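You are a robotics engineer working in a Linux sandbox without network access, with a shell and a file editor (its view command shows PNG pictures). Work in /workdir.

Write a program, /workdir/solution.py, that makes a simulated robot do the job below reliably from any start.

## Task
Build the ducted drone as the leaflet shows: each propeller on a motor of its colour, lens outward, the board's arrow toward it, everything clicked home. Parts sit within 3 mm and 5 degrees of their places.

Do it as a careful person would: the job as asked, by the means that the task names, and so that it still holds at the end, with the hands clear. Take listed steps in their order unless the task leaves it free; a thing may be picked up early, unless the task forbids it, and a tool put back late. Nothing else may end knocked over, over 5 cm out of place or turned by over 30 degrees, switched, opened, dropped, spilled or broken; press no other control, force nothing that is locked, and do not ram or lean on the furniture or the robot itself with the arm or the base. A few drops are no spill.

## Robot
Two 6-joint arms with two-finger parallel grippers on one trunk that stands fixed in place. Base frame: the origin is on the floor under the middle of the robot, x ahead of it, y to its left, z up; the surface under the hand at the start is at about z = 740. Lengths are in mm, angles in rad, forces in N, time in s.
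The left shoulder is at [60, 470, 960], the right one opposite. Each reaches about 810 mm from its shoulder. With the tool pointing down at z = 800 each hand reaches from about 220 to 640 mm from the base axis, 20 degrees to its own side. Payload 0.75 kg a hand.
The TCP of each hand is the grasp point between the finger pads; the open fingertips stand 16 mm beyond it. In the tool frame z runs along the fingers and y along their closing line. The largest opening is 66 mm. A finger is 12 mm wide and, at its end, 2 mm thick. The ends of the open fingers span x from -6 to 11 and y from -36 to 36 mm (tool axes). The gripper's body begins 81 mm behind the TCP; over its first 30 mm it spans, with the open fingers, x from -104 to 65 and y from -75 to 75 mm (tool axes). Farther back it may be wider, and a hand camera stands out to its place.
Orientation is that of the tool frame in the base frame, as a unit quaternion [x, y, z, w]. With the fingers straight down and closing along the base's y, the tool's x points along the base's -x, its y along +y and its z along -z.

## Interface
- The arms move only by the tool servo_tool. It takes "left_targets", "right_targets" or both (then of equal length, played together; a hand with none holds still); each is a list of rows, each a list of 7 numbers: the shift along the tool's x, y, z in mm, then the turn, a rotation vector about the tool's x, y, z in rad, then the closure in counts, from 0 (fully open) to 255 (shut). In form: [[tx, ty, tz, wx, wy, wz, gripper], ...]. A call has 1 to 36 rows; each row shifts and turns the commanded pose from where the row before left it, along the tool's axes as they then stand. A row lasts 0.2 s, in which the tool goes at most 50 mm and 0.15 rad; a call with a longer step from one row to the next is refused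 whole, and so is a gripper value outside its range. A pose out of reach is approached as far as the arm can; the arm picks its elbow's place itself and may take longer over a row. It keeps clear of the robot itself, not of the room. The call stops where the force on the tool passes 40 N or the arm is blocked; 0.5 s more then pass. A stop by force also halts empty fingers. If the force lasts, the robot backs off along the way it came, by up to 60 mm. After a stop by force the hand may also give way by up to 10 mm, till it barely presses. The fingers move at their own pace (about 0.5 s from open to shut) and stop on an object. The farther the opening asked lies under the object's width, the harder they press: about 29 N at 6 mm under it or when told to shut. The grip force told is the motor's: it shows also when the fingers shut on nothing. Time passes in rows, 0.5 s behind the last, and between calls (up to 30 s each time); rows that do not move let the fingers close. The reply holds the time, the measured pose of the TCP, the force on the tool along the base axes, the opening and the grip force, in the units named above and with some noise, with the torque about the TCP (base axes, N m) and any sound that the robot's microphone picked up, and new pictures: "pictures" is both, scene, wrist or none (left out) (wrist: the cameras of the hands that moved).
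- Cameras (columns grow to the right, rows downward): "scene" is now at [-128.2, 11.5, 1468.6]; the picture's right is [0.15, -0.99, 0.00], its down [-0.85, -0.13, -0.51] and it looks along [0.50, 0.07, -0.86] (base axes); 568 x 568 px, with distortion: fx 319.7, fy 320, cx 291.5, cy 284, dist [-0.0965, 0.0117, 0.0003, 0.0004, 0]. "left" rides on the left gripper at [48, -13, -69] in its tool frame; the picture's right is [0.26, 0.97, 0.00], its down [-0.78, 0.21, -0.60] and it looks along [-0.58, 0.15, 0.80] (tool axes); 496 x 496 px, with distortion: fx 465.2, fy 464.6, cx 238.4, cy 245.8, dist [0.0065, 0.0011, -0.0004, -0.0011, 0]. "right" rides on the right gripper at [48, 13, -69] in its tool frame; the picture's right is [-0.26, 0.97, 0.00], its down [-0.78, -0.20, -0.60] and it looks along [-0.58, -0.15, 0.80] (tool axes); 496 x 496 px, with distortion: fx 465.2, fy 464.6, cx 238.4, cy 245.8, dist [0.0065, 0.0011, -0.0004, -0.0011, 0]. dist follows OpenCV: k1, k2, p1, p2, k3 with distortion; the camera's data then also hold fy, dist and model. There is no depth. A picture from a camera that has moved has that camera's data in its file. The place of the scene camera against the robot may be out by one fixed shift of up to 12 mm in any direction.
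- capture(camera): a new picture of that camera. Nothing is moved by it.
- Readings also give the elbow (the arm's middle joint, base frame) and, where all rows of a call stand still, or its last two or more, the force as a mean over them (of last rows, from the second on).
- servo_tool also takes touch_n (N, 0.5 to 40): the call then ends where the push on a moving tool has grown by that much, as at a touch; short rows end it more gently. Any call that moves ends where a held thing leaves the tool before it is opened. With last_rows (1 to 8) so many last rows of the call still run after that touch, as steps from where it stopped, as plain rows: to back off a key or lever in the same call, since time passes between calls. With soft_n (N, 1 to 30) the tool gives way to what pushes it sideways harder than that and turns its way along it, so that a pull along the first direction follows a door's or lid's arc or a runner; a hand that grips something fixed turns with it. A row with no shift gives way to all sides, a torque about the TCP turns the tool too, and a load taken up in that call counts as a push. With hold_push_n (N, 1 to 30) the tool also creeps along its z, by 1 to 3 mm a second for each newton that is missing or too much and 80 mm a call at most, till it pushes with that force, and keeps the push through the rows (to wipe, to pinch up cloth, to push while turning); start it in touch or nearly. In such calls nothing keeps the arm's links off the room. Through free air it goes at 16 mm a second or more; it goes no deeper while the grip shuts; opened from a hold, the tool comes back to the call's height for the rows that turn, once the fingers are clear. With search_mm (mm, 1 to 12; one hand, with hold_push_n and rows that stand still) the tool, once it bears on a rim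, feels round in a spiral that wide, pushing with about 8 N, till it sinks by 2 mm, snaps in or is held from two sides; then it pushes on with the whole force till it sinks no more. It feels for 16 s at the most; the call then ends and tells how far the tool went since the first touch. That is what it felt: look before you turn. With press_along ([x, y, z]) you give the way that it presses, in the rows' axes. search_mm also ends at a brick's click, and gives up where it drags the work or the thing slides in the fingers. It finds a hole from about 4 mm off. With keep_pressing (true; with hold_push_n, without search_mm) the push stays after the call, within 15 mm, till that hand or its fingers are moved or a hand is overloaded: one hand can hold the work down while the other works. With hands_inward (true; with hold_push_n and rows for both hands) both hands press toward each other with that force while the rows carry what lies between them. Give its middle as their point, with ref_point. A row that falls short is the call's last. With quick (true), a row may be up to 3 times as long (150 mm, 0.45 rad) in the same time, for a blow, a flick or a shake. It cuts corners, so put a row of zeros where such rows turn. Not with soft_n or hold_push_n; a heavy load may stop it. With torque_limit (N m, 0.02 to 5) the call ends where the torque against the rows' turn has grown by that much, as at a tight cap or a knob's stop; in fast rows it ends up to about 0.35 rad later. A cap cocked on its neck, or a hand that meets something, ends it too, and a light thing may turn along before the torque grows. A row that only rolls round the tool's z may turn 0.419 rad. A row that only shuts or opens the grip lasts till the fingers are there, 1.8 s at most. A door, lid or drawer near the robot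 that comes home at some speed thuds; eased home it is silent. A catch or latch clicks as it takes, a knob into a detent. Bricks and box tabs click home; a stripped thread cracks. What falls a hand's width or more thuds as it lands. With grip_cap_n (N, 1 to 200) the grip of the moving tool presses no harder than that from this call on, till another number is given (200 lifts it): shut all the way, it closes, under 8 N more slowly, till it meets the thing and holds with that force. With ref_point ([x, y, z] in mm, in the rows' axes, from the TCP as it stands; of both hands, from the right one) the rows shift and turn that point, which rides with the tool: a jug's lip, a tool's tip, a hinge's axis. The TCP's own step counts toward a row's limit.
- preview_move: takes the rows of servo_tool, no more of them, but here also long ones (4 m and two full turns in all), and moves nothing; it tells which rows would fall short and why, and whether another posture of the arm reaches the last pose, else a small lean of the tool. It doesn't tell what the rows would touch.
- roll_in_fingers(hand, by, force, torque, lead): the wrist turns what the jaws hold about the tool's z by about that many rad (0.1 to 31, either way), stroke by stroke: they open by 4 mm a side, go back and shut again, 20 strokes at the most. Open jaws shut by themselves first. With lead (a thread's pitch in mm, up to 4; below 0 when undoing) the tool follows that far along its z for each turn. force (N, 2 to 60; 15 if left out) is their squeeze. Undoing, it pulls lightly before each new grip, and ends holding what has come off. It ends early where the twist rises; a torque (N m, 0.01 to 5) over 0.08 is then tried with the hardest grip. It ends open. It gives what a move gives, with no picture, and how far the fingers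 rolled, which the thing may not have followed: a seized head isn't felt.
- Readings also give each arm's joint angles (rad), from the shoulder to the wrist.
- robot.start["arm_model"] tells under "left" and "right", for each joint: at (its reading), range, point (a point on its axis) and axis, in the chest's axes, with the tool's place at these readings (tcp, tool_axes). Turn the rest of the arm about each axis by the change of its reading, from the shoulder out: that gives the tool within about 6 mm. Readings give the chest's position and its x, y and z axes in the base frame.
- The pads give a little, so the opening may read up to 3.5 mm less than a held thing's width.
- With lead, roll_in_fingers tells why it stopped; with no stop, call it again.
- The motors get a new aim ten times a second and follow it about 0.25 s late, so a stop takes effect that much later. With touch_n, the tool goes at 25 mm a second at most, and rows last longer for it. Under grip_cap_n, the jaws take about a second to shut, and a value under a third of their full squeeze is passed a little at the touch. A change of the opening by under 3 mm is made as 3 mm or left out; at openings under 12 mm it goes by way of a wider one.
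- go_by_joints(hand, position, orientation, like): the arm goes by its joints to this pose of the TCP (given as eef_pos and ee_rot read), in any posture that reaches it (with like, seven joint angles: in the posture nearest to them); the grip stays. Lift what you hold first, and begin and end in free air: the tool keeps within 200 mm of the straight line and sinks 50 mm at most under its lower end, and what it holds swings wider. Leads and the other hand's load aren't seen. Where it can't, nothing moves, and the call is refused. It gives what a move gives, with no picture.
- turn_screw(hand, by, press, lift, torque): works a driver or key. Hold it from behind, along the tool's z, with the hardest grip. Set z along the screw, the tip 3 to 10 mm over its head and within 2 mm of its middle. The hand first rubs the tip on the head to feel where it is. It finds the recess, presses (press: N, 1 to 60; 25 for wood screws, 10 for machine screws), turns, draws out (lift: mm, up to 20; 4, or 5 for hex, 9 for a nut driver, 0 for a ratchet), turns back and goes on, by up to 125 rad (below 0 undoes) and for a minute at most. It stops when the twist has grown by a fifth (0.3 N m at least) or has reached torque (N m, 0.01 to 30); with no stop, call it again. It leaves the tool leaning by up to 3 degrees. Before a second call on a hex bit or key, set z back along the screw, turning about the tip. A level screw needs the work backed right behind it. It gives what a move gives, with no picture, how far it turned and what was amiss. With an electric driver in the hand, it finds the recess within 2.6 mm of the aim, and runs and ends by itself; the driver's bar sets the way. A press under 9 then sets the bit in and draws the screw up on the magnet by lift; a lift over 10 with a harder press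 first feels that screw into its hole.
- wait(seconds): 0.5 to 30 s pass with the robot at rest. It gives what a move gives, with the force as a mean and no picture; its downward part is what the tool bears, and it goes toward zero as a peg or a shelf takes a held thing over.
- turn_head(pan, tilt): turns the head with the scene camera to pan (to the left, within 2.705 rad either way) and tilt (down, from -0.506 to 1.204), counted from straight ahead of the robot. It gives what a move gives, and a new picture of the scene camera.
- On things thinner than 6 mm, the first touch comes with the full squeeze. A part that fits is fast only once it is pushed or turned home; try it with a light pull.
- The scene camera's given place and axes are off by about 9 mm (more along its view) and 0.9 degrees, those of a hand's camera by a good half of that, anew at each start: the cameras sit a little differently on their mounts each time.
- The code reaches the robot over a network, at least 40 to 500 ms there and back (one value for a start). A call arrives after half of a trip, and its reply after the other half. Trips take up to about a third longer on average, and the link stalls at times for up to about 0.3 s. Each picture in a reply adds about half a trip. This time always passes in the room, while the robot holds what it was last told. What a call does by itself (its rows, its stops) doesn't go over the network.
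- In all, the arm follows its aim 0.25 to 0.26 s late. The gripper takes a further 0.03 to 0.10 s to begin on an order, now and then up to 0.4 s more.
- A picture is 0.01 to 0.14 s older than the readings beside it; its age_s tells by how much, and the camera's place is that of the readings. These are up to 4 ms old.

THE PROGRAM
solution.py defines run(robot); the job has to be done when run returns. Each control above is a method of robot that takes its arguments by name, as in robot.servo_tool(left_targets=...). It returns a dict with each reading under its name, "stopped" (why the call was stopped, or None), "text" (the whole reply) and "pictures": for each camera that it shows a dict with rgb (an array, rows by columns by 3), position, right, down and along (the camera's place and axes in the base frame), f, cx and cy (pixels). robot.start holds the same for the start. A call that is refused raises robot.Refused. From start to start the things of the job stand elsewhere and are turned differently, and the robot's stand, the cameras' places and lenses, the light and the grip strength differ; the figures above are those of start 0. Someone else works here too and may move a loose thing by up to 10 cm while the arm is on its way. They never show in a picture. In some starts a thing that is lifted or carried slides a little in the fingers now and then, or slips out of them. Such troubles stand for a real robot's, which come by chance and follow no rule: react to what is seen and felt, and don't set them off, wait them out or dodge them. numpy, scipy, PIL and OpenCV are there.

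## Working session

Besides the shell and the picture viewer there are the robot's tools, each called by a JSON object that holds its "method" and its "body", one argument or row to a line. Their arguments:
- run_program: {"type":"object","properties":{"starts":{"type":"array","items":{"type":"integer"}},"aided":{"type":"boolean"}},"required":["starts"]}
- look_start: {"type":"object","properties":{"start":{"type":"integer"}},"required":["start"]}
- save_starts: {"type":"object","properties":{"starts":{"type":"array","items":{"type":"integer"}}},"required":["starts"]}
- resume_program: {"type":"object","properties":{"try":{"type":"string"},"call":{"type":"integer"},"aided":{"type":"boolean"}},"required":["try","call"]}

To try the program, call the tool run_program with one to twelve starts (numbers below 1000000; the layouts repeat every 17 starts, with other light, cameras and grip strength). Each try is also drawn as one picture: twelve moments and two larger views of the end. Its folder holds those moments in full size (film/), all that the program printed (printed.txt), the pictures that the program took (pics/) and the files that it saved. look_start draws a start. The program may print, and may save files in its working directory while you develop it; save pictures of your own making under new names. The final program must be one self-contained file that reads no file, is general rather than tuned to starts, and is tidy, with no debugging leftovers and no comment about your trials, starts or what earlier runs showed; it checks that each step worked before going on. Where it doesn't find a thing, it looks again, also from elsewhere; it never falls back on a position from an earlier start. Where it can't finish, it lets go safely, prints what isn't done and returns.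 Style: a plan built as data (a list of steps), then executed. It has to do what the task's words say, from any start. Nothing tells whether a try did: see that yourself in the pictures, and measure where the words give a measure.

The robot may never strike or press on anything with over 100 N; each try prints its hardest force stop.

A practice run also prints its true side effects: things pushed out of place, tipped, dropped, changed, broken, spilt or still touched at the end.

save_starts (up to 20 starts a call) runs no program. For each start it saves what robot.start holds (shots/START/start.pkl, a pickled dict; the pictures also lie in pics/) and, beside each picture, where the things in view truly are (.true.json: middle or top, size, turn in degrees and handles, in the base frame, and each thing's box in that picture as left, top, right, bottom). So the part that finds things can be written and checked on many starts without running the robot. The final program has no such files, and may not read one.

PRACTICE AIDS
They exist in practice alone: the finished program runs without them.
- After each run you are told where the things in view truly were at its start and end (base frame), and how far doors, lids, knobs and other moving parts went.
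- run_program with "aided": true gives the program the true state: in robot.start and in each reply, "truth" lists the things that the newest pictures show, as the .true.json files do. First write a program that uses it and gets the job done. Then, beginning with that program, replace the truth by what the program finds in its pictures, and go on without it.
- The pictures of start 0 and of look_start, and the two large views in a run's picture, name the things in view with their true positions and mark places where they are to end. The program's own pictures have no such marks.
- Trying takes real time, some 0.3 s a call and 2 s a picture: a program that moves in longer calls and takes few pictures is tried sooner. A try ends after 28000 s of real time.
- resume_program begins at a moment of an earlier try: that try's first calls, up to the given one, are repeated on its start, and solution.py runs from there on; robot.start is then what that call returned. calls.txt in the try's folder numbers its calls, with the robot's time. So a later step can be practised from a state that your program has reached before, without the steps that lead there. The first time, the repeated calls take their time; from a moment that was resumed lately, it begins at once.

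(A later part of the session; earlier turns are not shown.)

```bash
cd /workdir; cat src/e_world.py
```

```text
# ====================================================================== seeing
CELL, GOOD_SHARE, TUMBLED = 2.5, 0.72, spread((9, 9, 7), (6, 6, 7))
GRID = np.stack(np.meshgrid(np.arange(150, 800, CELL), np.arange(-620, 620, CELL), indexing='ij'), -1)


def plan_view(eye, image, height):
    """A picture's map as seen from straight above at a height; NaN outside the picture."""
    points = apply(inv(eye.camera), np.dstack([GRID, np.full(GRID.shape[:2], height)]))
    pixels = np.where(points[..., 2:] > 50, eye.picture.project(points), -9).astype(np.float32)
    return cv2.remap(image.astype(np.float32), pixels[..., 0], pixels[..., 1], cv2.INTER_LINEAR, borderValue=np.nan)


def blurred(image, mm):
    return ndimage.gaussian_filter(np.nan_to_num(image), mm / CELL, truncate=2.5)


def on_level(eye, pixel, height):
    """Where the line of sight through a pixel meets a height."""
    camera = eye.camera
    ray = camera[:3, :3] @ eye.picture.rays(pixel)
    return camera[:3, 3] + ray * (height - camera[2, 3]) / ray[2]


class World:
    """All that is known of the things and of where the hands and cameras truly are."""

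    def __init__(self, robot):
        self.beliefs = beliefs = Filter()
        self.head = Head(robot, beliefs)
        self.left, self.right = Arm(robot, 'left', beliefs), Arm(robot, 'right', beliefs)
        self.arms, self.edge, self.clicks_due = (self.right, self.left), None, 0
        kinds = {'parts tray': PARTS_TRAY, 'duct tray': DUCT_TRAY, 'chassis': CHASSIS,
                 **{f'duct {n}': DUCT for n in (1, 2, 3, 4)},
                 'battery': BATTERY, 'flight board': BOARD, 'nose camera': CAMERA, 'canopy': CANOPY, 'antenna': ANTENNA,
                 **{f'pink propeller {n}': PROPELLERS[PINK] for n in (1, 2)},
                 **{f'green propeller {n}': PROPELLERS[GREEN] for n in (1, 2)}}
        self.things = {name: Thing(name, kind, beliefs) for name, kind in kinds.items()}
        self.chassis, self.trays = self.things['chassis'], (self.things['parts tray'], self.things['duct tray'])

    def known(self, *but):
        """The things whose places are known; what is mounted counts as a part of the chassis."""
        return [thing for thing in self.things.values()
                if thing.guess is not None and thing.base is None and thing not in but]

    @property
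    def clicks(self):
        return self.left.clicks + self.right.clicks

    def held(self, arm):
        return next((thing for thing in self.known() if thing.holder is arm), None)

    def empty_arms(self):
        return [arm for arm in self.arms if self.held(arm) is None]

    def mount(self, thing, seat):
        """Make a part one with the chassis."""
        thing.base, thing.guess, self.clicks_due = self.chassis, seat, self.clicks
        self.left.pops, self.right.pops = [], []
        self.chassis.mesh = join([self.chassis.mesh, thing.mesh.moved(seat)])
        self.chassis.cloud = np.vstack([self.chassis.cloud, apply(seat, thing.cloud)])

    def loosened(self):
        """The mounted parts that were nearest to a hand when something was heard to pop out."""
        def distance(thing):
            return np.linalg.norm(apply(thing.pose, thing.cloud)[:, None] - pops, axis=2).min()

        pops = self.left.pops + self.right.pops
        mounted = [thing for thing in self.things.values() if thing.base and thing.kind is not BOARD]
        return sorted(mounted, key=distance)[:3] if pops else []

    def orient_tray(self):
        """The parts tray's rim looks the same from both ends; the parts on its stands tell which end is which."""
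        tray = self.trays[0]
        served = np.array([thing.middle for thing in self.known() if thing.kind.stand])
        if tray.guess is not None and len(served) and apply(inv(tray.pose), served)[:, 0].mean() > 0:
            tray.guess = tray.guess @ flat(degrees=180)

    def floor(self, point):
        """The height of the table or tray under a point."""
        for tray in self.trays:
            if tray.guess is not None and (np.abs(apply(inv(tray.pose), point)) < tray.mesh.points.max(0))[:2].all():
                return TABLE + 5
        return TABLE

    def scenery(self, eye, but):
        """All that is known, but for one thing, as a camera should see it."""
        view = inv(eye.camera)
        things = [thing for thing in self.known() + [self.left.fingers, self.right.fingers] if thing is not but]
        return Layer(eye.picture, [thing.mesh.moved(view @ thing.pose) for thing in things
                                   if in_view(apply(view, thing.middle), 1.3 * thing.kind.radius, eye.picture)])

    def compare(self, eye, thing, scenery, tries=1, enough=GOOD_SHARE):
        """Fit a thing to a picture near its expected pose: the fit, how odd it is, and a function to accept it."""
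        view, middle, picture = inv(eye.camera), thing.middle, eye.picture
        about, expected = apply(view, middle), view @ thing.pose
        H = self.beliefs.rows(thing.slopes(middle)) - self.beliefs.rows(eye.camera_slopes(middle))
        H = np.kron(np.eye(2), view[:3, :3]) @ H
        grain = 0.07 + 0.4 * length(about) / picture.focal[0]
        slant = 1.5 * grain / min(thing.kind.radius, 60)
        noise = spread(np.degrees(slant), (grain, grain, 0.4 * slant * length(about)))
        doubt = H @ self.beliefs.P @ H.T + noise
        fits = []
        for start in first_guesses(thing.mesh, scenery, expected, doubt, about)[:tries]:
            fits.append(fit(thing.mesh, scenery, expected, doubt, about, start))
            if fits[-1].share > enough:
                break
        result = max(fits, key=lambda one: one.merit)

        def residual():
            return twist(result.pose @ inv(thing.pose) @ eye.camera, about)

        def accept():
            before = self.beliefs[thing.name][3:].copy()
            self.beliefs.update(H, noise, result.info, residual)
            self.beliefs.recast(thing.name, [(thing.name, lever(np.eye(3), before, self.beliefs[thing.name][3:]))])

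        oddness = residual() @ np.linalg.solve(doubt, residual())
        DEBUG.update(thing=thing, result=result, odd=oddness, res=residual())  # dev
        return result, oddness, accept

    def track(self, eye, thing, leeways=((3, 3), (9, 12))):
        """Refine a thing's pose from the newest picture, allowing for more and more of a move.

        True if it is seen, False if it is missing, None if too little of it would show.
        """
        beliefs, scenery = self.beliefs, self.scenery(eye, thing)
        showing = np.count_nonzero(Outline(thing.mesh.moved(inv(eye.camera) @ thing.pose), scenery, 3.5).sign)
        if showing < 10:
            return None
        before, options = beliefs.P.copy(), []
        for i, leeway in enumerate(((0, 0),) + tuple(leeways)):
            self.allow_move(thing, *leeway)
            if i and eye is not self.head and thing.holder is not eye:
                eye.allow_flex()
                if thing.holder:
                    eye.allow_error(leeway[1])
            result, oddness, accept = self.compare(eye, thing, scenery, tries=4)
            report(eye, 'track')  # dev
            needed = 0.5 + 0.05 * i if i else 0.3 if thing.holder else 0.4 if result.hits > 150 else 0.5
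            if result.share > needed and result.hits >= 10 and oddness < 30:
                options.append((result.share - 0.07 * i * i - 0.008 * oddness, beliefs.P.copy(), accept))
                if result.share > GOOD_SHARE:
                    break
        beliefs.P = before
        if options:
            _, beliefs.P, accept = max(options, key=lambda option: option[0])
            accept()
            thing.confirmed = True
        return bool(options) or (None if showing < 25 else False)

    def calibrate(self, arm):
        """Find where a hand's camera truly sits, from how it sees the open fingers."""
        result, _, accept = self.compare(arm, arm.fingers, self.scenery(arm, arm.fingers), tries=25, enough=0.97)
        report(arm, 'calibrate')  # dev
        if result.share > 0.6:
            accept()

    def allow_move(self, thing, degrees, mm):
        """Allow for a thing having slid on its support, or between the fingers that hold it."""
        if thing.holder:
            doubt = spread(degrees * np.array([0.3, 1, 0.4]), mm * np.array([0.5, 0.1, 0.5]))
        else:
            tilt = thing.kind.tilt * min(mm / 3, 1)
            doubt = spread((tilt, tilt, degrees), (mm, mm, tilt))
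        self.beliefs.loosen(thing.name, doubt)

    def spots(self, eye, thing, near):
        """Places where a thing's colour shows and nothing known explains it, the likeliest first."""
        kind, picture, height, scenery = thing.kind, eye.picture, TABLE + 15, self.scenery(eye, thing)

        def covered(materials, margin):
            return ndimage.binary_dilation(plan_view(eye, scenery.mask(materials), height) > 0, iterations=margin)

        if kind.colour in HUES:
            alike = [c for c in HUES if abs((HUES[c][0] - HUES[kind.colour][0] + 180) % 360 - 180) < 30]
            image = plan_view(eye, picture.likeness(kind.colour), height) * ~covered(alike, 3)
        else:
            shade = plan_view(eye, picture.likeness(PLAIN), height)
            light = shade > np.nanpercentile(np.r_[shade[40:200].ravel(), 0], 75) - 0.3
            shade -= blurred(shade * light, 90) / (blurred(1.0 * light, 90) + 1e-3)
            if kind.colour == WHITE:
                tray = covered([SLATE], 1) & np.isfinite(shade)
                grey = np.median(np.r_[shade[tray & ~covered([BLACK], 2)], -0.6])
                on_tray = ndimage.binary_erosion(tray, iterations=3) * (1 - shade / grey - 0.35) / 0.35
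                on_table = ~covered([SLATE, BLACK], 5) * (shade > -0.45) * (np.abs(shade) - 0.03) / 0.1
                image = np.clip(on_tray + on_table, 0, 1) * (plan_view(eye, picture.vivid, height) < 0.25)
            else:
                image = np.clip((-shade - 0.25) / 0.3, 0, 1) * ~covered([SLATE], 5)
        response = blurred(image, 0.6 * kind.blob) - blurred(image, 1.3 * kind.blob)
        peaks = (response == ndimage.maximum_filter(response, int(1.5 * kind.blob / CELL) | 1)) & (response > 0.012)
        promise = np.sqrt(response[peaks]) / (1 + (np.linalg.norm(GRID[peaks] - near[:2], axis=1) / 260) ** 4)
        return [np.r_[GRID[peaks][i], height] for i in np.argsort(-promise)[:6] if promise[i] > 0.1 * promise.max()]

    def guesses(self, eye, thing, scenery, spot, rests, lift):
        """The likeliest poses of a thing at a spot of the picture, out of all turns and the given ways of lying."""
        kind, picture, view = thing.kind, eye.picture, inv(eye.camera)
        pixel, scale = picture.project(apply(view, spot)), picture.focal[0] / length(apply(view, spot))
        floor = TABLE if thing in self.trays else self.floor(spot)
        floor += max(lift, 0.7 * kind.stand * (floor > TABLE))
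        reach = 0.7 * kind.blob + (18 if kind.colour == WHITE else 4)
        step, trials = np.clip(np.degrees(10 / (scale * kind.radius)), 6, 15), []
        for rest in rests:
            period = kind.period if rest[2, 2] > 0.99 else 360
            for yaw in np.linspace(0, period, max(round(period / step), 1), endpoint=False):
                T = pose(rz(np.radians(yaw)) @ rest)
                anchor = apply(T, kind.anchor)
                height = floor + anchor[2] - apply(T, kind.mesh.points)[:, 2].min()
                T[:3, 3] = on_level(eye, pixel, height) - anchor
                shift, score = Outline(thing.mesh.moved(view @ T), scenery, 3).best_shift(scale * reach)
                T[:3, 3] = on_level(eye, pixel + shift, height) - anchor
                trials.append((score, T))
        twins = [other.middle for other in self.known(thing) if other.kind.colour == kind.colour]
        return [T for score, T in sorted(trials, key=lambda trial: -trial[0])[:5]
                if score > 0.15 and all(length(apply(T, kind.middle) - twin) > 12 for twin in twins)]

    def choose(self, eye, thing, scenery, guesses, doubt):
        """Of several poses, the one that fits best after a little shifting and turning: its fit and the pose."""
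        kind, options = thing.kind, []
        for T in guesses:
            thing.put(T, doubt)
            result = self.compare(eye, thing, scenery)[0]
            found = eye.camera @ result.pose
            pixel = eye.picture.project(apply(result.pose, kind.middle))
            T = flat(degrees=np.degrees(rotvec(found[:3, :3] @ T[:3, :3].T)[2])) @ T
            T[:3, 3] += on_level(eye, pixel, thing.middle[2]) - apply(T, kind.middle)
            options.append((result, found if doubt is TUMBLED else T))
            report(eye, '  option')  # dev
        return max(options, key=lambda option: option[0].merit)

    def search(self, eye, thing, spots):
        """Look for a thing at these spots of the newest picture. True if it is found.

        A part that may have been upset is also looked for on its other faces, and tipped on top of something.
        """
        thing.guess = thing.holder = None
        kind, scenery, options = thing.kind, self.scenery(eye, thing), []
        ways, doubt = [(kind.rests[:1], 0)], kind.doubt
        if thing.upset and thing is not self.chassis and eye is not self.head:
            tipped = [tip @ rest for rest in kind.rests for tip in TIPPED]
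            ways, doubt = ways + [(kind.rests[1:], 0), (kind.rests, 20), (tipped, 6)], TUMBLED
        trials = list(itertools.product(ways, spots))
        while trials:
            way, spot = trials.pop(0)
            guesses = self.guesses(eye, thing, scenery, spot, *way)
            if guesses:
                result, T = self.choose(eye, thing, scenery, guesses, doubt)
                middle, (weak, strong) = apply(result.pose, kind.middle), np.linalg.eigvalsh(result.info[3:5, 3:5])
                if (result.share > 0.65 and result.hits > 0.5 * kind.radius * eye.picture.focal[0] / length(middle)
                        and eye.picture.shows(middle, 15) and weak > 0.05 * strong):
                    options.append((result.merit, T))
                    trials = [(ways[0], apply(T, kind.middle))] * (way is not ways[0]) + trials * (result.share < 0.85)
        if options:
            thing.put(max(options, key=lambda option: option[0])[1], doubt)
            self.tell_turn(eye, thing)
            result, _, accept = self.compare(eye, thing, scenery)
            report(eye, 'found')  # dev
            if result.share > 0.6:
                self.beliefs.loosen(thing.name, spread((0, 0, 60), (300, 300, 0)))
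                accept()
                return True
        thing.guess = None
        return False

    def tell_turn(self, eye, thing):
        """Turn a thing that looks much the same from several sides if it fits the picture better so. True if so."""
        if not thing.kind.mistaken:
            return thing.kind is BATTERY and self.tell_side(eye, thing)
        scenery, merits, guess = self.scenery(eye, thing), [], thing.guess
        turned = [guess @ flat(degrees=degrees) for degrees in (0,) + thing.kind.mistaken]
        before = self.beliefs.P.copy()
        self.allow_move(thing, 1, 0.5)
        for thing.guess in turned:
            result = self.compare(eye, thing, scenery)[0]
            painted = Layer(eye.picture, [thing.mesh.moved(result.pose)]).mask([thing.kind.colour]) > 0
            coloured = eye.picture.likeness(thing.kind.colour)[painted].sum()
            merits.append(result.merit + 40 * coloured / max(painted.sum(), 20))
        best = np.argmax(merits - 2 * np.sign(np.arange(len(merits))))
        thing.guess = turned[best]
        if not best:
            self.beliefs.P = before
        note('   turn', thing.name, np.round(merits))  # dev
        return best > 0

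    def tell_side(self, eye, battery):
        """Turn the battery over if the face taken for its top has no print, or the other face has. True if so."""
        picture = eye.picture
        for is_top, T in (True, battery.pose), (False, battery.pose @ BATTERY.over):
            face = inv(eye.camera) @ T
            points = apply(face, LABEL)
            pixels = picture.project(points)
            depth = self.scenery(eye, battery).behind(pixels.reshape(-1, 2))[1].reshape(LABEL.shape[:2])
            shown = (depth > points[..., 2]) & ((pixels > 3) & (pixels < picture.size - 4)).all(-1)
            shown = ndimage.binary_erosion(shown, iterations=3, border_value=1)
            if shown.mean() > 0.4 and (points @ face[:3, 2] / np.linalg.norm(points, axis=2)).mean() < -0.25:
                vivid = sample(picture.vivid, pixels)
                detail = np.abs(vivid - ndimage.gaussian_filter(vivid, 2.5))
                grain = np.median(detail[shown]) / np.percentile(vivid[shown], 90)
                note('   print', is_top, '%.3f' % grain, '%.2f' % shown.mean())  # dev
                if (grain > 0.04) != is_top:
                    battery.guess = battery.guess @ BATTERY.over
                    return True
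        return False

    def measure_edge(self):
        """Find the table's near edge in the scene picture, as x = edge[0] * y + edge[1]."""
        shade = plan_view(self.head, self.head.picture.likeness(PLAIN), TABLE)
        light = ndimage.binary_opening(shade > np.nanpercentile(shade[40:200, 100:-100], 75) - 0.45, np.ones((3, 9)))
        y, x = GRID[0, 120:-120:8, 1], GRID[light.argmax(0), 0, 0][120:-120:8] - CELL / 2
        slope = np.median((x[12:] - x[:-12]) / (y[12:] - y[:-12]))
        self.edge = slope, np.median(x - slope * y)


def in_view(point, radius, picture):
    """Whether a ball, given in the camera's frame, reaches into the picture."""
    return bool((np.abs(point[:2]) - 1.4 * radius < point[2] * picture.size / picture.focal * 0.55).all())
```

```bash
cd /workdir; cat src/f_choosing.py; sed -n 56,104p src/d_robot.py; sed -n 236,406p src/d_robot.py
```

```text
# ====================================================================== choosing grasps and places
Transfer = namedtuple('Transfer', 'cost arm grasp target')
NO_TRANSFER = Transfer(np.inf, None, None, None)


def room(tip, grasp, gap, points):
    """Roughly how far the nearest of these points is from the hand, leaving out what lies between the pads."""
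    x, y, z = apply(inv(tip), points).T
    y, back = np.abs(y), -z
    finger = np.max([x - 5 - 0.2 * back, 0.94 * (-x - 5 - 0.36 * back),
                     0.91 * (y - gap / 2 - 1.7 - 0.45 * back), 2 * z + 2], axis=0)
    finger = np.where(y < grasp.width / 2 + 2, np.maximum(finger, 58 - back), finger)
    camera = np.max([x - 64, -x - 34, y - 75, 66 - back], axis=0)
    body = np.max([x - 64, -x - 107, y - 75, 97 - back], axis=0)
    return min(finger.min(initial=99), min(camera.min(initial=99), body.min(initial=99)) / 2.5)


@functools.lru_cache
def hand_cloud(gap):
    """Points all over a hand, in its own frame."""
    camera, body = box(20, 22, -100, -68, PLAIN).at(44), box(85, 75, -160, -97, PLAIN).at(-22)
    return join([fingers_shape(gap), camera, body]).cloud()


def leaves_room(hold, grasps):
    """Whether the other hand could take a part by one of these grasps while it is held so."""
    hand = apply(hold.tip, hand_cloud(hold.width))
    return any(room(grasp.tip, grasp, grasp.gap, hand) > 2.5 for grasp in grasps)


def crowding(tip, grasp, gap, points):
    """The cost of a hand being close to the table or to these points."""
    corners = [(64, 0, -66), (64, 75, -97), (64, -75, -97), (-107, 75, -97), (-107, -75, -97)]
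    table = apply(tip, corners)[:, 2].min() - TABLE
    free = min(room(tip, grasp, gap, points[np.abs(points - tip[:3, 3]).max(1) < 170]), table / 3)
    return np.inf if free < -4 else 3 * max(4 - free, 0) ** 2 + 300 * (free < -0.5)


def stooping(tips):
    """The cost of the body or the wrist of a hand at these poses being as low as the things on the table."""
    corners = [(x, y, z, 1) for x in (-107, 64) for y in (-75, 75) for z in (-97, -130)] + [(0, 0, -290, 1)]
    heights = tips[..., 2, :] @ np.transpose(corners) - TABLE
    free = np.minimum(heights[..., :-1].min(-1), heights[..., -1] - 70)
    return np.where(free < 70, np.inf, np.clip(100 - free, 0, None) / 3)


def tips_of(grasps):
    return np.array([grasp.tip for grasp in grasps])


def effort(arm, poses, grasps):
    """The cost of each grasp of a part at each of these poses, for the arm alone.

    A thin wall that curves toward the hand's camera is seen edge on, which tells little of where the part is.
    """
    tips = np.array(poses)[:, None] @ tips_of(grasps)
    edge_on = [grasp.width < 5 and grasp.aside * arm.mount[1, 3] > 200 for grasp in grasps]
    costs = arm.strain(tips) + 0.3 * arm.strain(raised(tips, 60)) + 30 * np.array(edge_on)
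    return np.where(tips[..., 2, 2] > -0.7, np.inf, costs)


def grasp_costs(grasps):
    return np.array([grasp.cost for grasp in grasps])


def release_gap(grasp):
    return min(grasp.width + 11, 66)


class Chooser:
    """Chooses grasps, hands and places from what the world knows."""

    def __init__(self, world):
        self.world = world

    def obstacles(self, *but):
        """Points all over the things on the table."""
        return np.vstack([apply(thing.pose, thing.cloud) for thing in self.world.known(*but) if thing.holder is None])

    def transfer(self, thing, grasps, targets, extra=0.0, without=None):
        """The best empty hand, grasp and target for taking a thing from where it is to one of these poses."""
        points, best, arms = self.obstacles(thing, without), NO_TRANSFER, self.world.empty_arms()
        if not (len(arms) and len(grasps) and len(targets)):
            return best
        here = np.vstack([points, apply(thing.pose, thing.cloud)]) if thing.kind is CHASSIS else points
        costs = np.array([effort(arm, [thing.pose], grasps) + effort(arm, targets, grasps) for arm in arms])
        costs += grasp_costs(grasps) + np.reshape(extra, (-1, 1)) + [8 * thing.tried.count(grasp) for grasp in grasps]
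        for g in np.nonzero(np.isfinite(costs).any((0, 1)))[0]:
            costs[..., g] += crowding(thing.pose @ grasps[g].tip, grasps[g], grasps[g].gap, here)
        for a, t, g in np.transpose(np.unravel_index(np.argsort(costs, axis=None)[:3000], costs.shape)):
            if costs[a, t, g] >= best.cost:
                break
            cost = costs[a, t, g] + crowding(targets[t] @ grasps[g].tip, grasps[g], release_gap(grasps[g]), points)
            if cost < best.cost:
                best = Transfer(cost, arms[a], grasps[g], targets[t])
        return best

    def placing(self, thing, targets, extra=0.0):
        """The best of these poses for the hand that holds a thing to take it to."""
        arm, points = thing.holder, self.obstacles(thing)
        grasp = Grasp(inv(thing.local), arm.grasp.width, release_gap(arm.grasp), 0)
        costs, best = effort(arm, targets, [grasp])[:, 0] + extra, NO_TRANSFER
        for i in np.argsort(costs)[:60]:
            if costs[i] < best.cost:
                cost = costs[i] + crowding(targets[i] @ grasp.tip, grasp, grasp.gap, points)
                best = min(best, Transfer(cost, arm, grasp, targets[i]), key=lambda transfer: transfer.cost)
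        return best

    def meeting(self, thing, giver, taker, seats):
        """Where in the air one hand should hold out a part, and by which grasp the other takes it on to a seat."""
        held, grasps = inv(thing.local), thing.kind.grasps
        hand = apply(held, hand_cloud(giver.gap))
        clash = np.array([room(grasp.tip, grasp, grasp.gap, hand) for grasp in grasps])
        clash = np.where(clash < 1.5, np.inf, np.clip(12 - clash, 0, None) * 2) + grasp_costs(grasps)
        clash += effort(taker, seats, grasps).min(0)
        grasps, clash = [grasps[i] for i in np.argsort(clash)[:60]], np.sort(clash)[:60]
        poses = np.array([pose(rz(np.radians(toward)) @ ry(np.radians(tilt)) @ rz(np.radians(roll)), place)
                          for place in itertools.product((260, 330), (-70, 0, 70), (TABLE + 130, TABLE + 190))
                          for toward in range(0, 360, 20) for tilt in (30, 45, 60, 75, 90) for roll in ROUND])

        def reaching(arm, tips):
            strain = arm.strain(tips) + arm.strain(tips @ flat(z=-65))
            return strain + stooping(tips) + 8 * np.abs(tips[..., 2, 2] + 0.75)

        giving = reaching(giver, poses @ held) + (poses[:, 2, 3] - TABLE) / 10
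        poses, giving = poses[np.argsort(giving)[:4000]], np.sort(giving)[:4000]
        costs = giving[:, None] + reaching(taker, poses[:, None] @ tips_of(grasps)) + clash
        p, g = np.unravel_index(np.argmin(costs), costs.shape)
        return Transfer(costs[p, g], taker, grasps[g], poses[p]) if np.isfinite(costs[p, g]) else NO_TRANSFER

    def clear_height(self, load, start, goal):
        """How high the fingertips must be for a load to pass over everything between two poses."""
        points, a, b = self.obstacles(load), start[:2, 3], goal[:2, 3]
        share = np.clip((points[:, :2] - a) @ (b - a) / (length(b - a) ** 2 + 1e-6), 0, 1)
        near = np.linalg.norm(points[:, :2] - a - share[:, None] * (b - a), axis=1) < 2 * load.kind.radius + 30
        hang = max(tip[2, 3] - apply(tip @ load.local, load.cloud)[:, 2].min() for tip in (start, goal))
        return points[near, 2].max(initial=TABLE + 33) + 22 + max(hang, 0)

    def free_map(self, things):
        """For each cell of the plan view, the distance to the nearest of these things or to the table's edge."""
        taken = GRID[..., 0] < self.world.edge[0] * GRID[..., 1] + self.world.edge[1] - 12
        for thing in things:
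            points = thing.cloud[thing.cloud[:, 2] > 6] if thing in self.world.trays else thing.cloud
            taken[cells(apply(thing.pose, points))] = True
        return ndimage.distance_transform_edt(~taken) * CELL

    def rest_places(self, thing, avoid=()):
        """Poses round about the trays in which a thing could be put down clear of everything, and the cost of each."""
        world, kind = self.world, thing.kind
        free = self.free_map(world.known(thing))
        for point in avoid:
            free = np.minimum(free, np.linalg.norm(GRID - point[:2], axis=2) - 45)
        x, y, _ = np.vstack([apply(tray.pose, tray.cloud) for tray in world.trays]).T
        low = np.array([world.edge[1] + 25, y.min() - 140]) + kind.radius
        high = x.max(), y.max() + 140 - kind.radius
        spots, free = GRID[::8, ::8].reshape(-1, 2), free[::8, ::8].ravel() - kind.radius
        costs = np.linalg.norm(spots - thing.middle[:2], axis=1) / 30 + np.clip(30 - free, 0, None)
        reaches = np.array([np.linalg.norm(spots - arm.shoulder[:2], axis=1) for arm in world.arms])
        costs += np.abs(reaches - 440).min(0) / 10
        costs[(free < 6) | ((spots < low) | (spots > high)).any(1)] = np.inf
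        up = -thing.local[2, :3] if thing.holder else thing.pose[2, :3]
        rolls = kind is ANTENNA and abs(up[2]) < 0.7
        ups = np.array([sign * rest[2] for rest in kind.rests for sign in (1, -1)])
        level = pose(righting(up * (1, 1, 0) if rolls else ups[np.argmax(ups @ up)]))
        level[:3, 3] = -apply(level, kind.middle) * (1, 1, 0) - apply(level, kind.mesh.points)[:, 2].min() * UP
        chosen = [i for i in np.argsort(costs)[:60] if costs[i] < np.inf]
        poses = [flat(*spots[i], world.floor(np.r_[spots[i], TABLE]), yaw) @ level
                 for i in chosen for yaw in range(0, 360, 30)]
        return poses, np.repeat(costs[chosen], 12)

    def taking(self, thing, seats, without=None):
        """The best way to take a part: toward its seats if it stands upright, else just up into the air."""
        kind = thing.kind
        if thing.pose[2, 2] > 0.7:
            return self.transfer(thing, kind.grasps, seats, without=without)
        holds = [hold for hold in kind.holds if (thing.pose @ hold.tip)[2, 2] < -0.7 and leaves_room(hold, kind.grasps)]
        return self.transfer(thing, holds, [raised(thing.pose, 60)], without=without)

    def clearing(self, thing, avoid):
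        """The best way to put a thing down away from these points."""
        return self.transfer(thing, thing.kind.holds, *self.rest_places(thing, avoid))

    def detour(self, thing, seats):
        """The best way to put a thing down where a hand can take it on to one of its seats."""
        poses, costs = self.rest_places(thing)
        grasps = thing.kind.grasps
        if not poses or thing.pose[2, 2] < 0.7:
            return self.transfer(thing, thing.kind.holds, poses, costs + 40)
        onward = [(effort(arm, poses, grasps) + effort(arm, seats, grasps).min(0) + grasp_costs(grasps)).min(1)
                  for arm in self.world.arms]
        return self.transfer(thing, thing.kind.holds, poses, costs + np.min(onward, axis=0))

    def preparation(self, thing, seats):
        """What to move first, and how, so that a part is easier to take: the part itself or a neighbour."""
        options = [(thing, self.detour(thing, seats))]
        for other in self.world.known(thing, self.world.chassis, *self.world.trays):
            if length(other.middle - thing.middle) < other.kind.radius + thing.kind.radius + 70:
                cost = self.taking(thing, seats, without=other).cost
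                if cost < 60:
                    away = self.clearing(other, [thing.middle])
                    options.append((other, away._replace(cost=away.cost + cost)))
        return min(options, key=lambda option: option[1].cost)

    def awkwardness(self, poses):
        """How hard the drone would be to build with the chassis at each of these poses."""
        right, left = self.world.arms

        def stretch(arm, point):
            out = np.linalg.norm((poses @ np.r_[point, 0, 1])[:, :2] - arm.shoulder[:2], axis=1)
            return np.clip(out - 560, 0, None) / 20 + np.clip(out - 640, 0, None) ** 2 / 100

        cost = sum(stretch(right, motor) + 0.7 * stretch(left, motor) for motor in MOTORS)
        cost += 2 * stretch(left, (TAIL, 0))
        for kind, x, z in (BOARD, 0, DECK), (CAMERA, NOSE, DECK), (CANOPY, 0, DECK), (BATTERY, 0, POCKET):
            costs = effort(right, poses @ flat(x, z=z), kind.grasps) + grasp_costs(kind.grasps)
            cost += np.minimum(costs.min(1), 80)
        return cost

    def workplace(self):
        """Where to slide the chassis: the transfer, how much easier it makes the work, and what lies in the way."""
        world, chassis = self.world, self.world.chassis
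        (x, y), yaw = chassis.middle[:2], heading(chassis.pose[:3, 0])
        turns = yaw + np.arange(-45, 46, 15)
        goals = np.array(list(itertools.product(range(280, 480, 10), range(-150, 150, 10), turns)))
        loose = [thing for thing in world.known(chassis, *world.trays) if length(thing.middle - chassis.middle) < 400]
        steps = np.linspace(0, 1, 15)[:, None, None] * (goals - (x, y, yaw)) + (x, y, yaw)
        centres = np.array([complex(*centre) for centre in (*MOTORS, (35, 0), (-35, 0))])
        turned = np.exp(1j * np.radians(steps[..., 2:])) * centres
        discs = np.stack([steps[..., :1] + turned.real, steps[..., 1:2] + turned.imag], -1)

        def clearance(things):
            free = self.free_map(things)[cells(discs)].min(2) - 43
            return np.minimum(free[-1], (free + np.maximum(8 - free[0], 0) * np.linspace(1, 0, 15)[:, None]).min(0))

        free, blocked = clearance(world.trays), [(thing, clearance([thing]) < 5) for thing in loose]
        usable = np.nonzero(free > 5)[0]
        poses = np.array([flat(a, b, TABLE, turn) for a, b, turn in goals[usable]] + [chassis.pose])
        costs = self.awkwardness(poses)
        extra = np.clip(18 - free, 0, None) * 0.6 + np.abs(goals[:, 2] - yaw) / 15 + sum(15 * hit for _, hit in blocked)
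        extra = extra[usable]
        best = np.argsort(costs[:-1] + extra)[:40]
        if not len(best):
            return NO_TRANSFER, 0.0, [], []
        transfer = self.transfer(chassis, CHASSIS.grasps, poses[best], 2 * (costs[best] + extra[best]))
        if transfer.arm is None:
            return transfer, 0.0, [], []
        i = best[np.argmin(np.abs(poses[best] - transfer.target).sum((1, 2)))]
        swept = discs[:, usable[i]].reshape(-1, 2)
        note('workplace', describe(transfer.target), transfer.arm.side, 'cost %.0f from %.0f free %.0f' % (costs[i], costs[-1], free[usable[i]]))  # dev
        return transfer, costs[-1] - costs[i], [thing for thing, hit in blocked if hit[usable[i]]], swept

    def viewpoint(self, arm, point, distance):
        """A pose in which the hand's camera has a point in the middle of its picture, or None."""
        offset = arm.mount[:3, 3] + distance * arm.mount[:3, 2]
        leans, tips = [], []
        for yaw, lean in itertools.product(range(0, 360, 15), (-12, 0, 12, 24)):
            tip = pointing_down(point, yaw, lean) @ flat(*-offset)
            leans.append(abs(lean + 6) / 3)
            tips.append(raised(tip, max(TABLE + 85 - tip[2, 3], 0)))
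        costs = arm.strain(np.array(tips)) + leans + 3 * np.abs(arm.solve(np.array(tips))[:, 5])
        return tips[np.nanargmin(costs)] if np.isfinite(costs).any() else None


def cells(points):
    """The indices in the plan view of these points."""
    index = np.clip(np.round((points[..., :2] - GRID[0, 0]) / CELL).astype(int), 0, np.array(GRID.shape[:2]) - 1)
    return index[..., 0], index[..., 1]


    grasps used on it, upset tells that it may have fallen over, and clicks is how many clicks had been heard before it
    was fitted.
    """

    def __init__(self, name, kind, beliefs):
        self.name, self.kind, self.beliefs = name, kind, beliefs
        self.mesh, self.cloud = kind.mesh, kind.mesh.cloud()
        self.holder = self.guess = self.base = self.clicks = None
        self.last, self.confirmed, self.tried, self.upset = AHEAD, False, [], False

    def lose(self):
        """Forget the pose, but keep where to begin looking."""
        if self.confirmed:
            self.last = np.r_[self.middle[:2], TABLE]
        self.holder, self.guess, self.confirmed = None, None, False

    def put(self, T, doubt, holder=None, source=None):
        """Start anew from a pose in the base frame; doubt is given in the holder's axes.

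        source is the hand or thing that the pose was reckoned from, whose errors across the table it shares.
        """
        terms = source.slopes(apply(T, self.kind.middle)) if source else []
        self.holder, self.guess = holder, T if holder is None else inv(holder.tip) @ T
        self.beliefs.reset(self.name, doubt, [(key, np.diag([0, 0, 1, 1, 1, 0]) @ slopes) for key, slopes in terms])

    @property
    def local(self):
        """The pose in the frame of the hand that holds it, else in the base frame."""
        return nudge(self.beliefs[self.name], apply(self.guess, self.kind.middle)) @ self.guess

    @property
    def pose(self):
        if self.base:
            return self.base.pose @ self.guess
        return self.local if self.holder is None else self.holder.tip @ self.local

    @property
    def middle(self):
        return apply(self.pose, self.kind.middle)

    def slopes(self, point):
        """How the thing turns round a point and shifts with each group of unknowns."""
        if self.holder is None:
            return [(self.name, lever(np.eye(3), self.middle, point))]
        return [(self.name, lever(self.holder.tip[:3, :3], self.middle, point))] + self.holder.slopes(point)


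class Head:
    """The scene camera."""
        return [(self.side + ' joints', lever(np.eye(3), tcp[:3, 3], point) @ jacobian),
                (self.side + ' tool', local), (self.side + ' drift', local)]

    def allow_flex(self):
        """Allow for the arm giving under a load where its readings do not show it."""
        self.beliefs.loosen(self.side + ' drift', spread(0.25, 1.0))

    def allow_error(self, mm):
        """Allow for the joints' readings being out by more than was thought."""
        self.beliefs.loosen(self.side + ' joints', np.eye(6) * (mm / 700) ** 2)

    def sees(self, point, margin):
        return self.picture.fresh and self.picture.shows(apply(inv(self.camera), point), margin)

    def swung(self, q, rise):
        """The readings at which the shoulder alone has raised the hand by so much."""
        return q + np.eye(6)[1] * rise / self.forward(q)[1][5, 1]

    def camera_slopes(self, point):
        camera = self.camera
        return self.slopes(point) + [(self.side + ' mount', lever(camera[:3, :3], camera[:3, 3], point))]

    # ---- readings
    def read(self, reply):
        """Take in a reply; the TCP's position sharpens the rounded joint angles."""
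        q = np.array(reply[self.side + '_joint angles'])[[0, 1, 3, 4, 5, 6]] * self.signs
        tcp, jacobian = self.forward(q)
        told = pose(Rotation.from_quat(reply[self.side + '_ee_rot']).as_matrix(), reply[self.side + '_eef_pos'])
        weights = np.repeat([1000, 12], 3)
        rows = np.vstack([weights[:, None] * jacobian, 2000 * np.eye(6)])
        errors = np.r_[weights * twist(told @ inv(tcp), tcp[:3, 3]), np.zeros(6)]
        self.q = q + np.linalg.lstsq(rows, errors, rcond=None)[0]
        self.gap = reply[self.side + '_grip_width']
        self.stopped = reply['stopped'] or next((key for key in reply if 'out of reach' in key), None)
        self.force = np.array(reply[self.side + '_ft_force'])

    def take(self, reply):
        """Take in the readings, sounds and picture that a move gave."""
        before = self.q
        self.read(reply)
        keep = np.exp(-length(self.q - before) / 0.7 - 0.003)
        self.beliefs.loosen(self.side + ' drift', (1 - keep ** 2) * self.DRIFT, keep)
        heard = str(reply.get('heard'))
        self.clicks += heard.count('snap') + heard.count('click') - heard.count('pop')
        if 'pop' in heard:
            self.pops.append(self.tip[:3, 3])
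        self.picture.fresh = self.side in reply.get('pictures', {})
        if self.picture.fresh:
            self.picture = Picture(reply['pictures'][self.side], self.picture.white)
            self.picture.fresh = True
        self.fingers.mesh = fingers_shape(self.gap)
        if self.stopped:
            self.aim, self.astray = self.forward(self.q)[0], True

    # ---- moves
    def lag(self, q, way):
        """How far each joint comes to rest from its aim after turning the given way (-1 to 1)."""
        load = np.sin(q[1] + 0.2) + 0.7 * np.sin(q[1] + q[2])
        rising = np.array([-3, 4, -1, -4, -8, -5]) / 1000 + self.learned[1]
        falling = np.array([3, 12 + 21 * load, 17, 4, 4, 5]) / 1000 + self.learned[-1]
        return falling + (rising - falling) * (1 + way) / 2

    def send(self, aims, still=0, look=False, **limits):
        """Lead the motors' aim through these joint angles, a row for each."""
        rows = []
        for q in aims:
            start, end = self.aim, self.forward(q)[0]
            turn, shift = rotvec(start[:3, :3].T @ end[:3, :3]), end[:3, 3] - start[:3, 3]
            n = int(max(length(turn) / 0.148, length(shift) / 49)) + 1
            rows += [[*((start[:3, :3] @ rot(turn * i / n)).T @ shift / n), *(turn / n)] for i in range(n)]
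            self.aim = end
        rows = [[*map(float, row), self.closure] for row in rows + [[0] * 6] * still]
        while rows:
            pictures = 'wrist' if look and len(rows) <= 36 else 'none'
            self.take(self.robot.servo_tool(**{self.side + '_targets': rows[:36]}, pictures=pictures, **limits))
            rows = [] if self.stopped else rows[36:]

    def follow(self, path, trust=0.4, **options):
        """Move through these joint readings, leading each joint by its lag, and learn the lag anew.

        A joint that is to stay has its aim drawn back a little, so that it does not slip on.
        """
        start, way = self.q, np.zeros(6)
        idle, aims = self.inverse(self.aim) - self.way * self.SLACK, []
        for i, q in enumerate(path):
            ahead = path[min(i + 1, len(path) - 1)] - (path[i - 2] if i > 1 else start)
            way = np.where(np.abs(ahead) > 0.001, np.sign(ahead), way)
            aims.append(np.where(way == 0, idle + q - start, q - self.lag(q, way)))
        self.send(aims, **options)
        self.way = way
        self.astray |= trust > 0 and np.abs(self.q - path[-1]).max() > 0.035
        for sign in 1, -1:
            surprise = np.clip(self.q - path[-1], -0.012, 0.012) * (way == sign) * (not self.stopped)
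            self.learned[sign] = np.clip(self.learned[sign] + trust * surprise, -0.015, 0.015)

    def route(self, start, goal, speed):
        """Joint readings from start to the pose goal, a row apart, with the fingertips on a straight line."""
        end, origin = self.reading_for(goal), self.tip_at(start)[:3, 3]
        rows = max(length(goal[:3, 3] - origin) / speed, np.abs(end - start).max() / 0.12)
        time = np.linspace(0, 1, int(1.25 * rows + 2.5) + 1)[1:]
        share = 0.5 * time + 0.25 * (1 - np.cos(np.pi * time))
        blended = start + share[:, None] * (end - start)
        tips = np.array([self.tip_at(q) for q in blended])
        tips[:, :3, 3] = origin + share[:, None] * (goal[:3, 3] - origin)
        lifts = np.arange(0, 90, 5)
        tips[:-1, 2, 3] += lifts[np.argmax([base_room(raised(tips[:-1], lift)) > 5 for lift in lifts], axis=0)]
        straight = self.solve(tips)
        smooth = self.allows(straight[len(share) // 4:]).all() and np.abs(straight - blended).max() < 0.6
        return list(straight if smooth else blended)

    def move(self, *goals, speed=40.0, **options):
        """Go through these poses in free air."""
        path = [self.q]
        for goal in goals:
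            path += self.route(path[-1], goal, speed)
        self.follow(path[1:], **options)
        if self.stopped:
            raise Setback(f'the {self.side} arm was stopped: {self.stopped}')

    def trim(self, goal, point, slack, tries=5):
        """Bring the hand nearer to goal() with those joints that promise most; slack is the spread allowed at point."""
        weights = np.diag(slack) ** -0.5
        for _ in range(tries):
            error = weights * twist(goal() @ inv(self.tip), point)
            if np.abs(error).max() < 1:
                return
            jacobian, options = weights[:, None] * self.slopes(point)[0][1], []
            for used in list(itertools.product((0, 1), repeat=6))[1:]:
                J = jacobian * used
                step = np.linalg.solve(J.T @ J + 300 * np.eye(6), J.T @ error)
                left_over = ((error - J @ step) ** 2).sum() + ((J * self.SCATTER) ** 2).sum() / 3
                options.append((left_over + 99 * (np.abs(step).max() < 0.002), step))
            step = min(options, key=lambda option: option[0])[1]
            q0, w0 = self.q, self.way  # dev
            self.follow([self.q + step * 0.6, self.q + step], trust=0.5, still=1)
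            note('   trim', error / weights * DEG, 'way', w0.astype(int), 'ask', np.round(1000 * step, 1), 'got', np.round(1000 * (self.q - q0), 1))  # dev

    def press(self, point, force, rows=4, **options):
        """Press straight down on a point by leading each joint as far as its softness asks."""
        lead = self.slopes(point)[0][1][5] * -force / self.STIFFNESS
        start = self.inverse(self.aim)
        end = np.where(np.abs(lead) > 0.003, self.q + lead - self.lag(self.q, np.sign(lead)), start)
        self.send([start + (end - start) * (i + 1) / rows for i in range(rows)], **options)

    def relax(self):
        """Stop pressing, without a move."""
        self.send([self.q - self.lag(self.q, 0)])
        self.way = np.zeros(6)

    def look(self):
        self.send([], still=1, look=True)

    def ask_gap(self, gap):
        """Set the opening that the fingers take during the next rows."""
        self.closure = int(np.clip(round(255 * (1 - gap / 66)), 0, 255))

    def set_gap(self, gap, **options):
        self.ask_gap(gap)
        self.send([], still=3, **options)

    def jump(self, tip):
        """Go to a pose by the joints, which also makes the motors' aim known."""
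        q = self.solve(tip)
        aim = self.forward(q - self.lag(q, 0))[0]
        reply = self.robot.go_by_joints(hand=self.side, position=aim[:3, 3].tolist(),
                                        orientation=Rotation.from_matrix(aim[:3, :3]).as_quat().tolist(),
                                        like=np.insert(q * self.signs, 2, 0).tolist())
        self.aim, self.astray, self.way = aim, False, np.zeros(6)
        self.take(reply)
```

```bash
cd /workdir; cat > t33.py <<'EOF'
"""stats of the last misfit at insertions, by kind"""
import glob,re,sys,numpy as np,collections
pat=sys.argv[1:] or ['02[0-9]']
rows=collections.defaultdict(list)
for f in sorted(sum([glob.glob('runs/%s_start*/notes.txt'%p) for p in pat],[])):
    step=None;seq=[];sets=[]
    def flush():
        if step and seq: rows[re.sub(r'fit (the )?(pink |green )?| \d','',step)].append((f.split('/')[1],list(seq),list(sets)))
    for l in open(f):
        if ' STEP ' in l:
            flush(); step=l.split('STEP')[1].split('time')[0].strip(); seq=[];sets=[]
        elif 'went to' in l:
            m=re.findall(r'\[([^\]]*)\]',l); seq.append((int(l.split()[0]),np.array(m[0].split(),float),np.array(m[1].split(),float)))
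        elif 'SETBACK' in l: sets.append(l.strip()[:70])
    flush()
for k,v in rows.items():
    a=np.array([(np.hypot(*s[-1][1][3:5]),np.hypot(*s[-1][1][:2]),s[-1][1][5],len(s)) for r,s,_ in v])
    print(k,len(v),'setbacks',sum(bool(x[2]) for x in v))
    for i,n in enumerate(['lat','tilt','h','n']): print('   ',n,np.percentile(a[:,i],[5,50,75,90,95,99,100]).round(2))
EOF
python t33.py
```

```text
flight board 76 setbacks 2
    lat [0.24 0.6  0.77 0.85 0.98 1.17 1.26]
    tilt [0.09 0.26 0.37 0.46 0.5  0.75 0.97]
    h [0.21 0.48 0.71 1.18 1.42 1.95 2.28]
    n [ 3.    3.    4.    4.5   5.25 13.25 35.  ]
nose camera 76 setbacks 3
    lat [0.15 0.49 0.61 0.75 0.87 1.05 1.17]
    tilt [0.04 0.24 0.36 0.51 0.76 1.35 1.39]
    h [-0.04  0.59  0.83  1.25  2.63  3.14  3.15]
    n [3.   3.   3.   3.   3.25 5.25 6.  ]
canopy 76 setbacks 8
    lat [0.16 0.47 0.54 0.73 1.48 1.99 2.08]
    tilt [0.06 0.2  0.28 0.4  0.47 0.65 0.67]
    h [0.92 1.11 1.2  2.62 4.79 5.12 5.22]
    n [3. 3. 4. 4. 4. 5. 5.]
antenna 75 setbacks 2
    lat [0.21 0.54 0.93 1.94 2.46 2.91 2.95]
    tilt [0.06 0.24 0.41 0.73 1.66 3.51 5.45]
    h [1.29 2.03 2.33 2.56 3.58 4.83 7.38]
    n [3.   3.   4.   5.   5.6  7.26 8.  ]
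propeller 290 setbacks 2
    lat [0.14 0.42 0.58 0.83 1.03 1.32 1.74]
    tilt [0.12 0.38 0.5  0.65 0.95 1.6  5.15]
    h [ 0.4   1.61  2.13  4.26  4.74  5.23 13.1 ]
    n [3. 3. 3. 4. 4. 7. 7.]
duct 283 setbacks 9
    lat [0.16 0.59 0.96 1.37 1.56 2.05 2.73]
    tilt [0.09 0.35 0.55 1.53 2.   2.82 3.67]
    h [-0.32  0.59  1.33  2.09  2.48  4.21  6.37]
    n [ 3.    3.    4.    4.    5.    9.18 18.  ]
battery 70 setbacks 6
    lat [0.22 0.64 0.92 1.1  1.18 1.45 1.69]
    tilt [0.12 0.32 0.49 0.58 0.65 0.95 1.15]
    h [1.75 4.39 5.19 5.53 5.62 5.66 5.67]
    n [ 3.    4.    6.    6.1   9.1  18.79 25.  ]
```

```bash
cd /workdir; cat mk.sh build.py rp.py; cat m_pop.py | head -40; ls; cat src/a_geometry.py | sed -n 1,114p
```

```text
#!/bin/bash
# mk.sh "step words,comma separated"
(cat m_full.py; echo "STEPS = '$1'.split(',')") > /tmp/main_dev.py && python build.py /tmp/main_dev.py
"""build.py [dev main file]: joins src/*.py into solution.py; with no argument it is the final form."""
import glob,sys,re
def source(): return ''.join(open(f).read() for f in sorted(glob.glob('/workdir/src/*.py')))
def final(): return ''.join(l for l in source().splitlines(True) if not l.rstrip().endswith('# dev')).rstrip('\n')+'\n'
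def dev(main=None): return source()+'\n'+open('/workdir/devtail.py').read()+(open(main).read() if main else '')
if __name__=='__main__':
    a=sys.argv[1:]
    open('/workdir/solution.py','w').write(final() if not a else dev(None if a[0]=='dev' else a[0]))
    compile(open('/workdir/solution.py').read(),'solution.py','exec')
"""Replays a run with the code that it ran (or the current one) and keeps the beliefs at chosen calls."""
import replay,sys,types,numpy as np,cv2
def load(name,own=True):
    if not own: return replay.module('/tmp/main_dev.py')
    f=replay.folder(name)+'/solution.py'; m=types.ModuleType('sol'); sys.modules['sol']=m; exec(compile(open(f).read(),f,'exec'),m.__dict__); return m
def upto(name,call,own=True,draw=False,hook=None):
    S=load(name,own); S.OPT['draw']=draw; R=replay.Replay(name,call)
    if hook:
        reply=R.reply
        def wrapped(i): hook(S,i); return reply(i)
        R.reply=wrapped
    try: S.run(R)
    except replay.Done: pass
    return S,S.OPT['b']
def overlay(S,eye,meshes,centre=None,half=80,size=600,marks=(),cam=None,pic=None):
    p=pic or eye.picture; view=S.inv(eye.camera if cam is None else cam)
    c=p.size/2 if centre is None else p.project(S.apply(view,centre)); half=int(half); x0,y0=np.clip((c-half).astype(int),0,p.size-2*half); k=size/(2*half)
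    img=cv2.resize(np.clip(255*(p.rgb[y0:y0+2*half,x0:x0+2*half]/255)**0.65,0,255).astype(np.uint8),(size,size),interpolation=cv2.INTER_CUBIC)
    P=lambda q: tuple(np.round(((q-(x0,y0)+0.5)*k-0.5)*16).astype(int))
    for m in meshes:
        m=m.moved(view); front=(m.heights<0)[m.sides]
        sharp=(m.normals[m.sides[:,0]]*m.normals[m.sides[:,1]]).sum(1)<0.6
        for a,b in m.points[m.edges[(front[:,0]!=front[:,1])|(front.all(1)&sharp)]]:
            if min(a[2],b[2])>10: cv2.line(img,P(p.project(a)),P(p.project(b)),(0,255,255),1,cv2.LINE_AA,4)
    for q in marks: cv2.circle(img,P(p.project(S.apply(view,q))),32,(255,0,0),-1,cv2.LINE_AA,4)
    return img
_check, _push = Builder.check, Builder.push_home
FAKE = dict(state=0)
def check(self, thing, seat):
    _check(self, thing, seat)
    if thing.kind is DUCT and FAKE['state'] == 0:
        FAKE['state'] = 1; self.world.left.clicks -= 1; self.world.left.pops.append(thing.middle + (20, 0, 10))
def push_home(self, thing, seat=None):
    print('push', thing.name, seat is not None)
    _push(self, thing, seat)
    if seat is None:
        FAKE['state'] += 1
        if FAKE['state'] == 4: self.world.left.clicks += 1
Builder.check, Builder.push_home = check, push_home
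STEPS = ['']
P = {s[0]: s for s in PLAN}
PLAN[:] = PLAN[:2] + [P['fit the flight board'], P['fit the nose camera'], P['fit the canopy'], P['fit the antenna'], P['fit pink propeller 1'], P['fit duct 1']]
an2.py
bench.py
blade.py
blade2.py
blade3.py
body.py
body2.py
body3.py
build.py
calls.py
cam.py
dev.py
devtail.py
e1.py
ed.py
heard.py
idlib.py
kin.py
lay.py
m_drop.py
m_flip.py
m_full.py
m_pop.py
m_probe.py
m_steps.py
m_survey.py
mk.sh
models.py
mont.py
nv.sh
obs.py
off.py
old
pfit.py
pics
plan_test.py
pv.py
replay.py
rp.py
runs
s2.py
shares.py
shots
snap.py
snaps
solution.py
src
st1.py
start0
t1.py
t10.py
t11.py
t12.py
t13.py
t14.py
t15.py
t16.py
t17.py
t18.py
t19.py
t2.py
t20.py
t21.py
t22.py
t23.py
t24.py
t25.py
t26.py
t27.py
t28.py
t29.py
t3.py
t30.py
t31.py
t32.py
t33.py
t4.py
t5.py
t6.py
t7.py
t8.py
t9.py
v
vis.py
"""Builds the ducted drone with two arms, guided by the scene camera and the hand cameras.

The job is the list PLAN at the end of this file. Things are found by laying models of their shapes on the edges in the
pictures; one Kalman filter holds their poses together with the errors of the arms' readings and of the cameras' places.
A part counts as fitted once it is seen in its seat and, where it has a catch, was heard to click.

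Lengths are in mm and angles in rad, unless a name says degrees. A pose is a 4 x 4 matrix. The pose of a hand is
that of its tip frame: the tool's axes, with the origin midway between the fingertips.
"""
import functools
import itertools
from collections import namedtuple

import cv2
import numpy as np
from scipy import ndimage
from scipy.spatial.transform import Rotation

TABLE = 740.0
UP = np.array([0.0, 0.0, 1.0])
AHEAD = np.array([450.0, 0.0, TABLE])


class Setback(Exception):
    """An attempt did not work; the step can be tried again."""


# ====================================================================== poses
def rot(vector):
    return cv2.Rodrigues(np.asarray(vector, float).reshape(3))[0]


def rotvec(R):
    return Rotation.from_matrix(R).as_rotvec()


def rx(angle):
    return rot([angle, 0, 0])


def ry(angle):
    return rot([0, angle, 0])


def rz(angle):
    return rot([0, 0, angle])


def righting(direction):
    """The shortest turn that makes a direction point up."""
    axis = np.cross(direction, UP) + (1e-9, 0, 0)
    return rot(axis / length(axis) * np.arctan2(length(axis), direction[2]))


def pose(R=None, p=(0, 0, 0)):
    T = np.eye(4)
    T[:3, 3] = p
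    if R is not None:
        T[:3, :3] = R
    return T


def flat(x=0.0, y=0.0, z=0.0, degrees=0.0):
    """An upright pose."""
    return pose(rz(np.radians(degrees)), (x, y, z))


def pointing_down(p, yaw_degrees, lean_degrees):
    """A hand at p whose fingers lean from straight down toward the given compass direction."""
    return pose(rz(np.radians(yaw_degrees)) @ ry(np.radians(180 - lean_degrees)), p)


def raised(T, height):
    return flat(z=height) @ T


def inv(T):
    return pose(T[:3, :3].T, -T[:3, :3].T @ T[:3, 3])


def apply(T, points):
    return np.asarray(points, float) @ T[:3, :3].T + T[:3, 3]


def nudge(step, about=(0, 0, 0)):
    """The move made of a turn (step[:3]) round a point and a shift (step[3:])."""
    R = rot(step[:3])
    return pose(R, about - R @ about + step[3:])


def twist(T, about):
    """The turn round a point and the shift that make up the move T."""
    return np.r_[rotvec(T[:3, :3]), apply(T, about) - about]


def lever(R, origin, point):
    """Maps a small move given in the axes R round origin to the same move in base axes round point."""
    return np.block([[R, np.zeros((3, 3))], [np.cross(R.T, point - origin).T, R]])


def spread(degrees, mm):
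    """The covariance of a small turn and shift."""
    return np.diag(np.r_[np.broadcast_to(np.radians(degrees), 3), np.broadcast_to(mm, 3)] ** 2)


def length(vector):
    return float(np.linalg.norm(vector))


def heading(vector):
    """The compass direction of a vector, in degrees."""
    return float(np.degrees(np.arctan2(vector[1], vector[0])))
```

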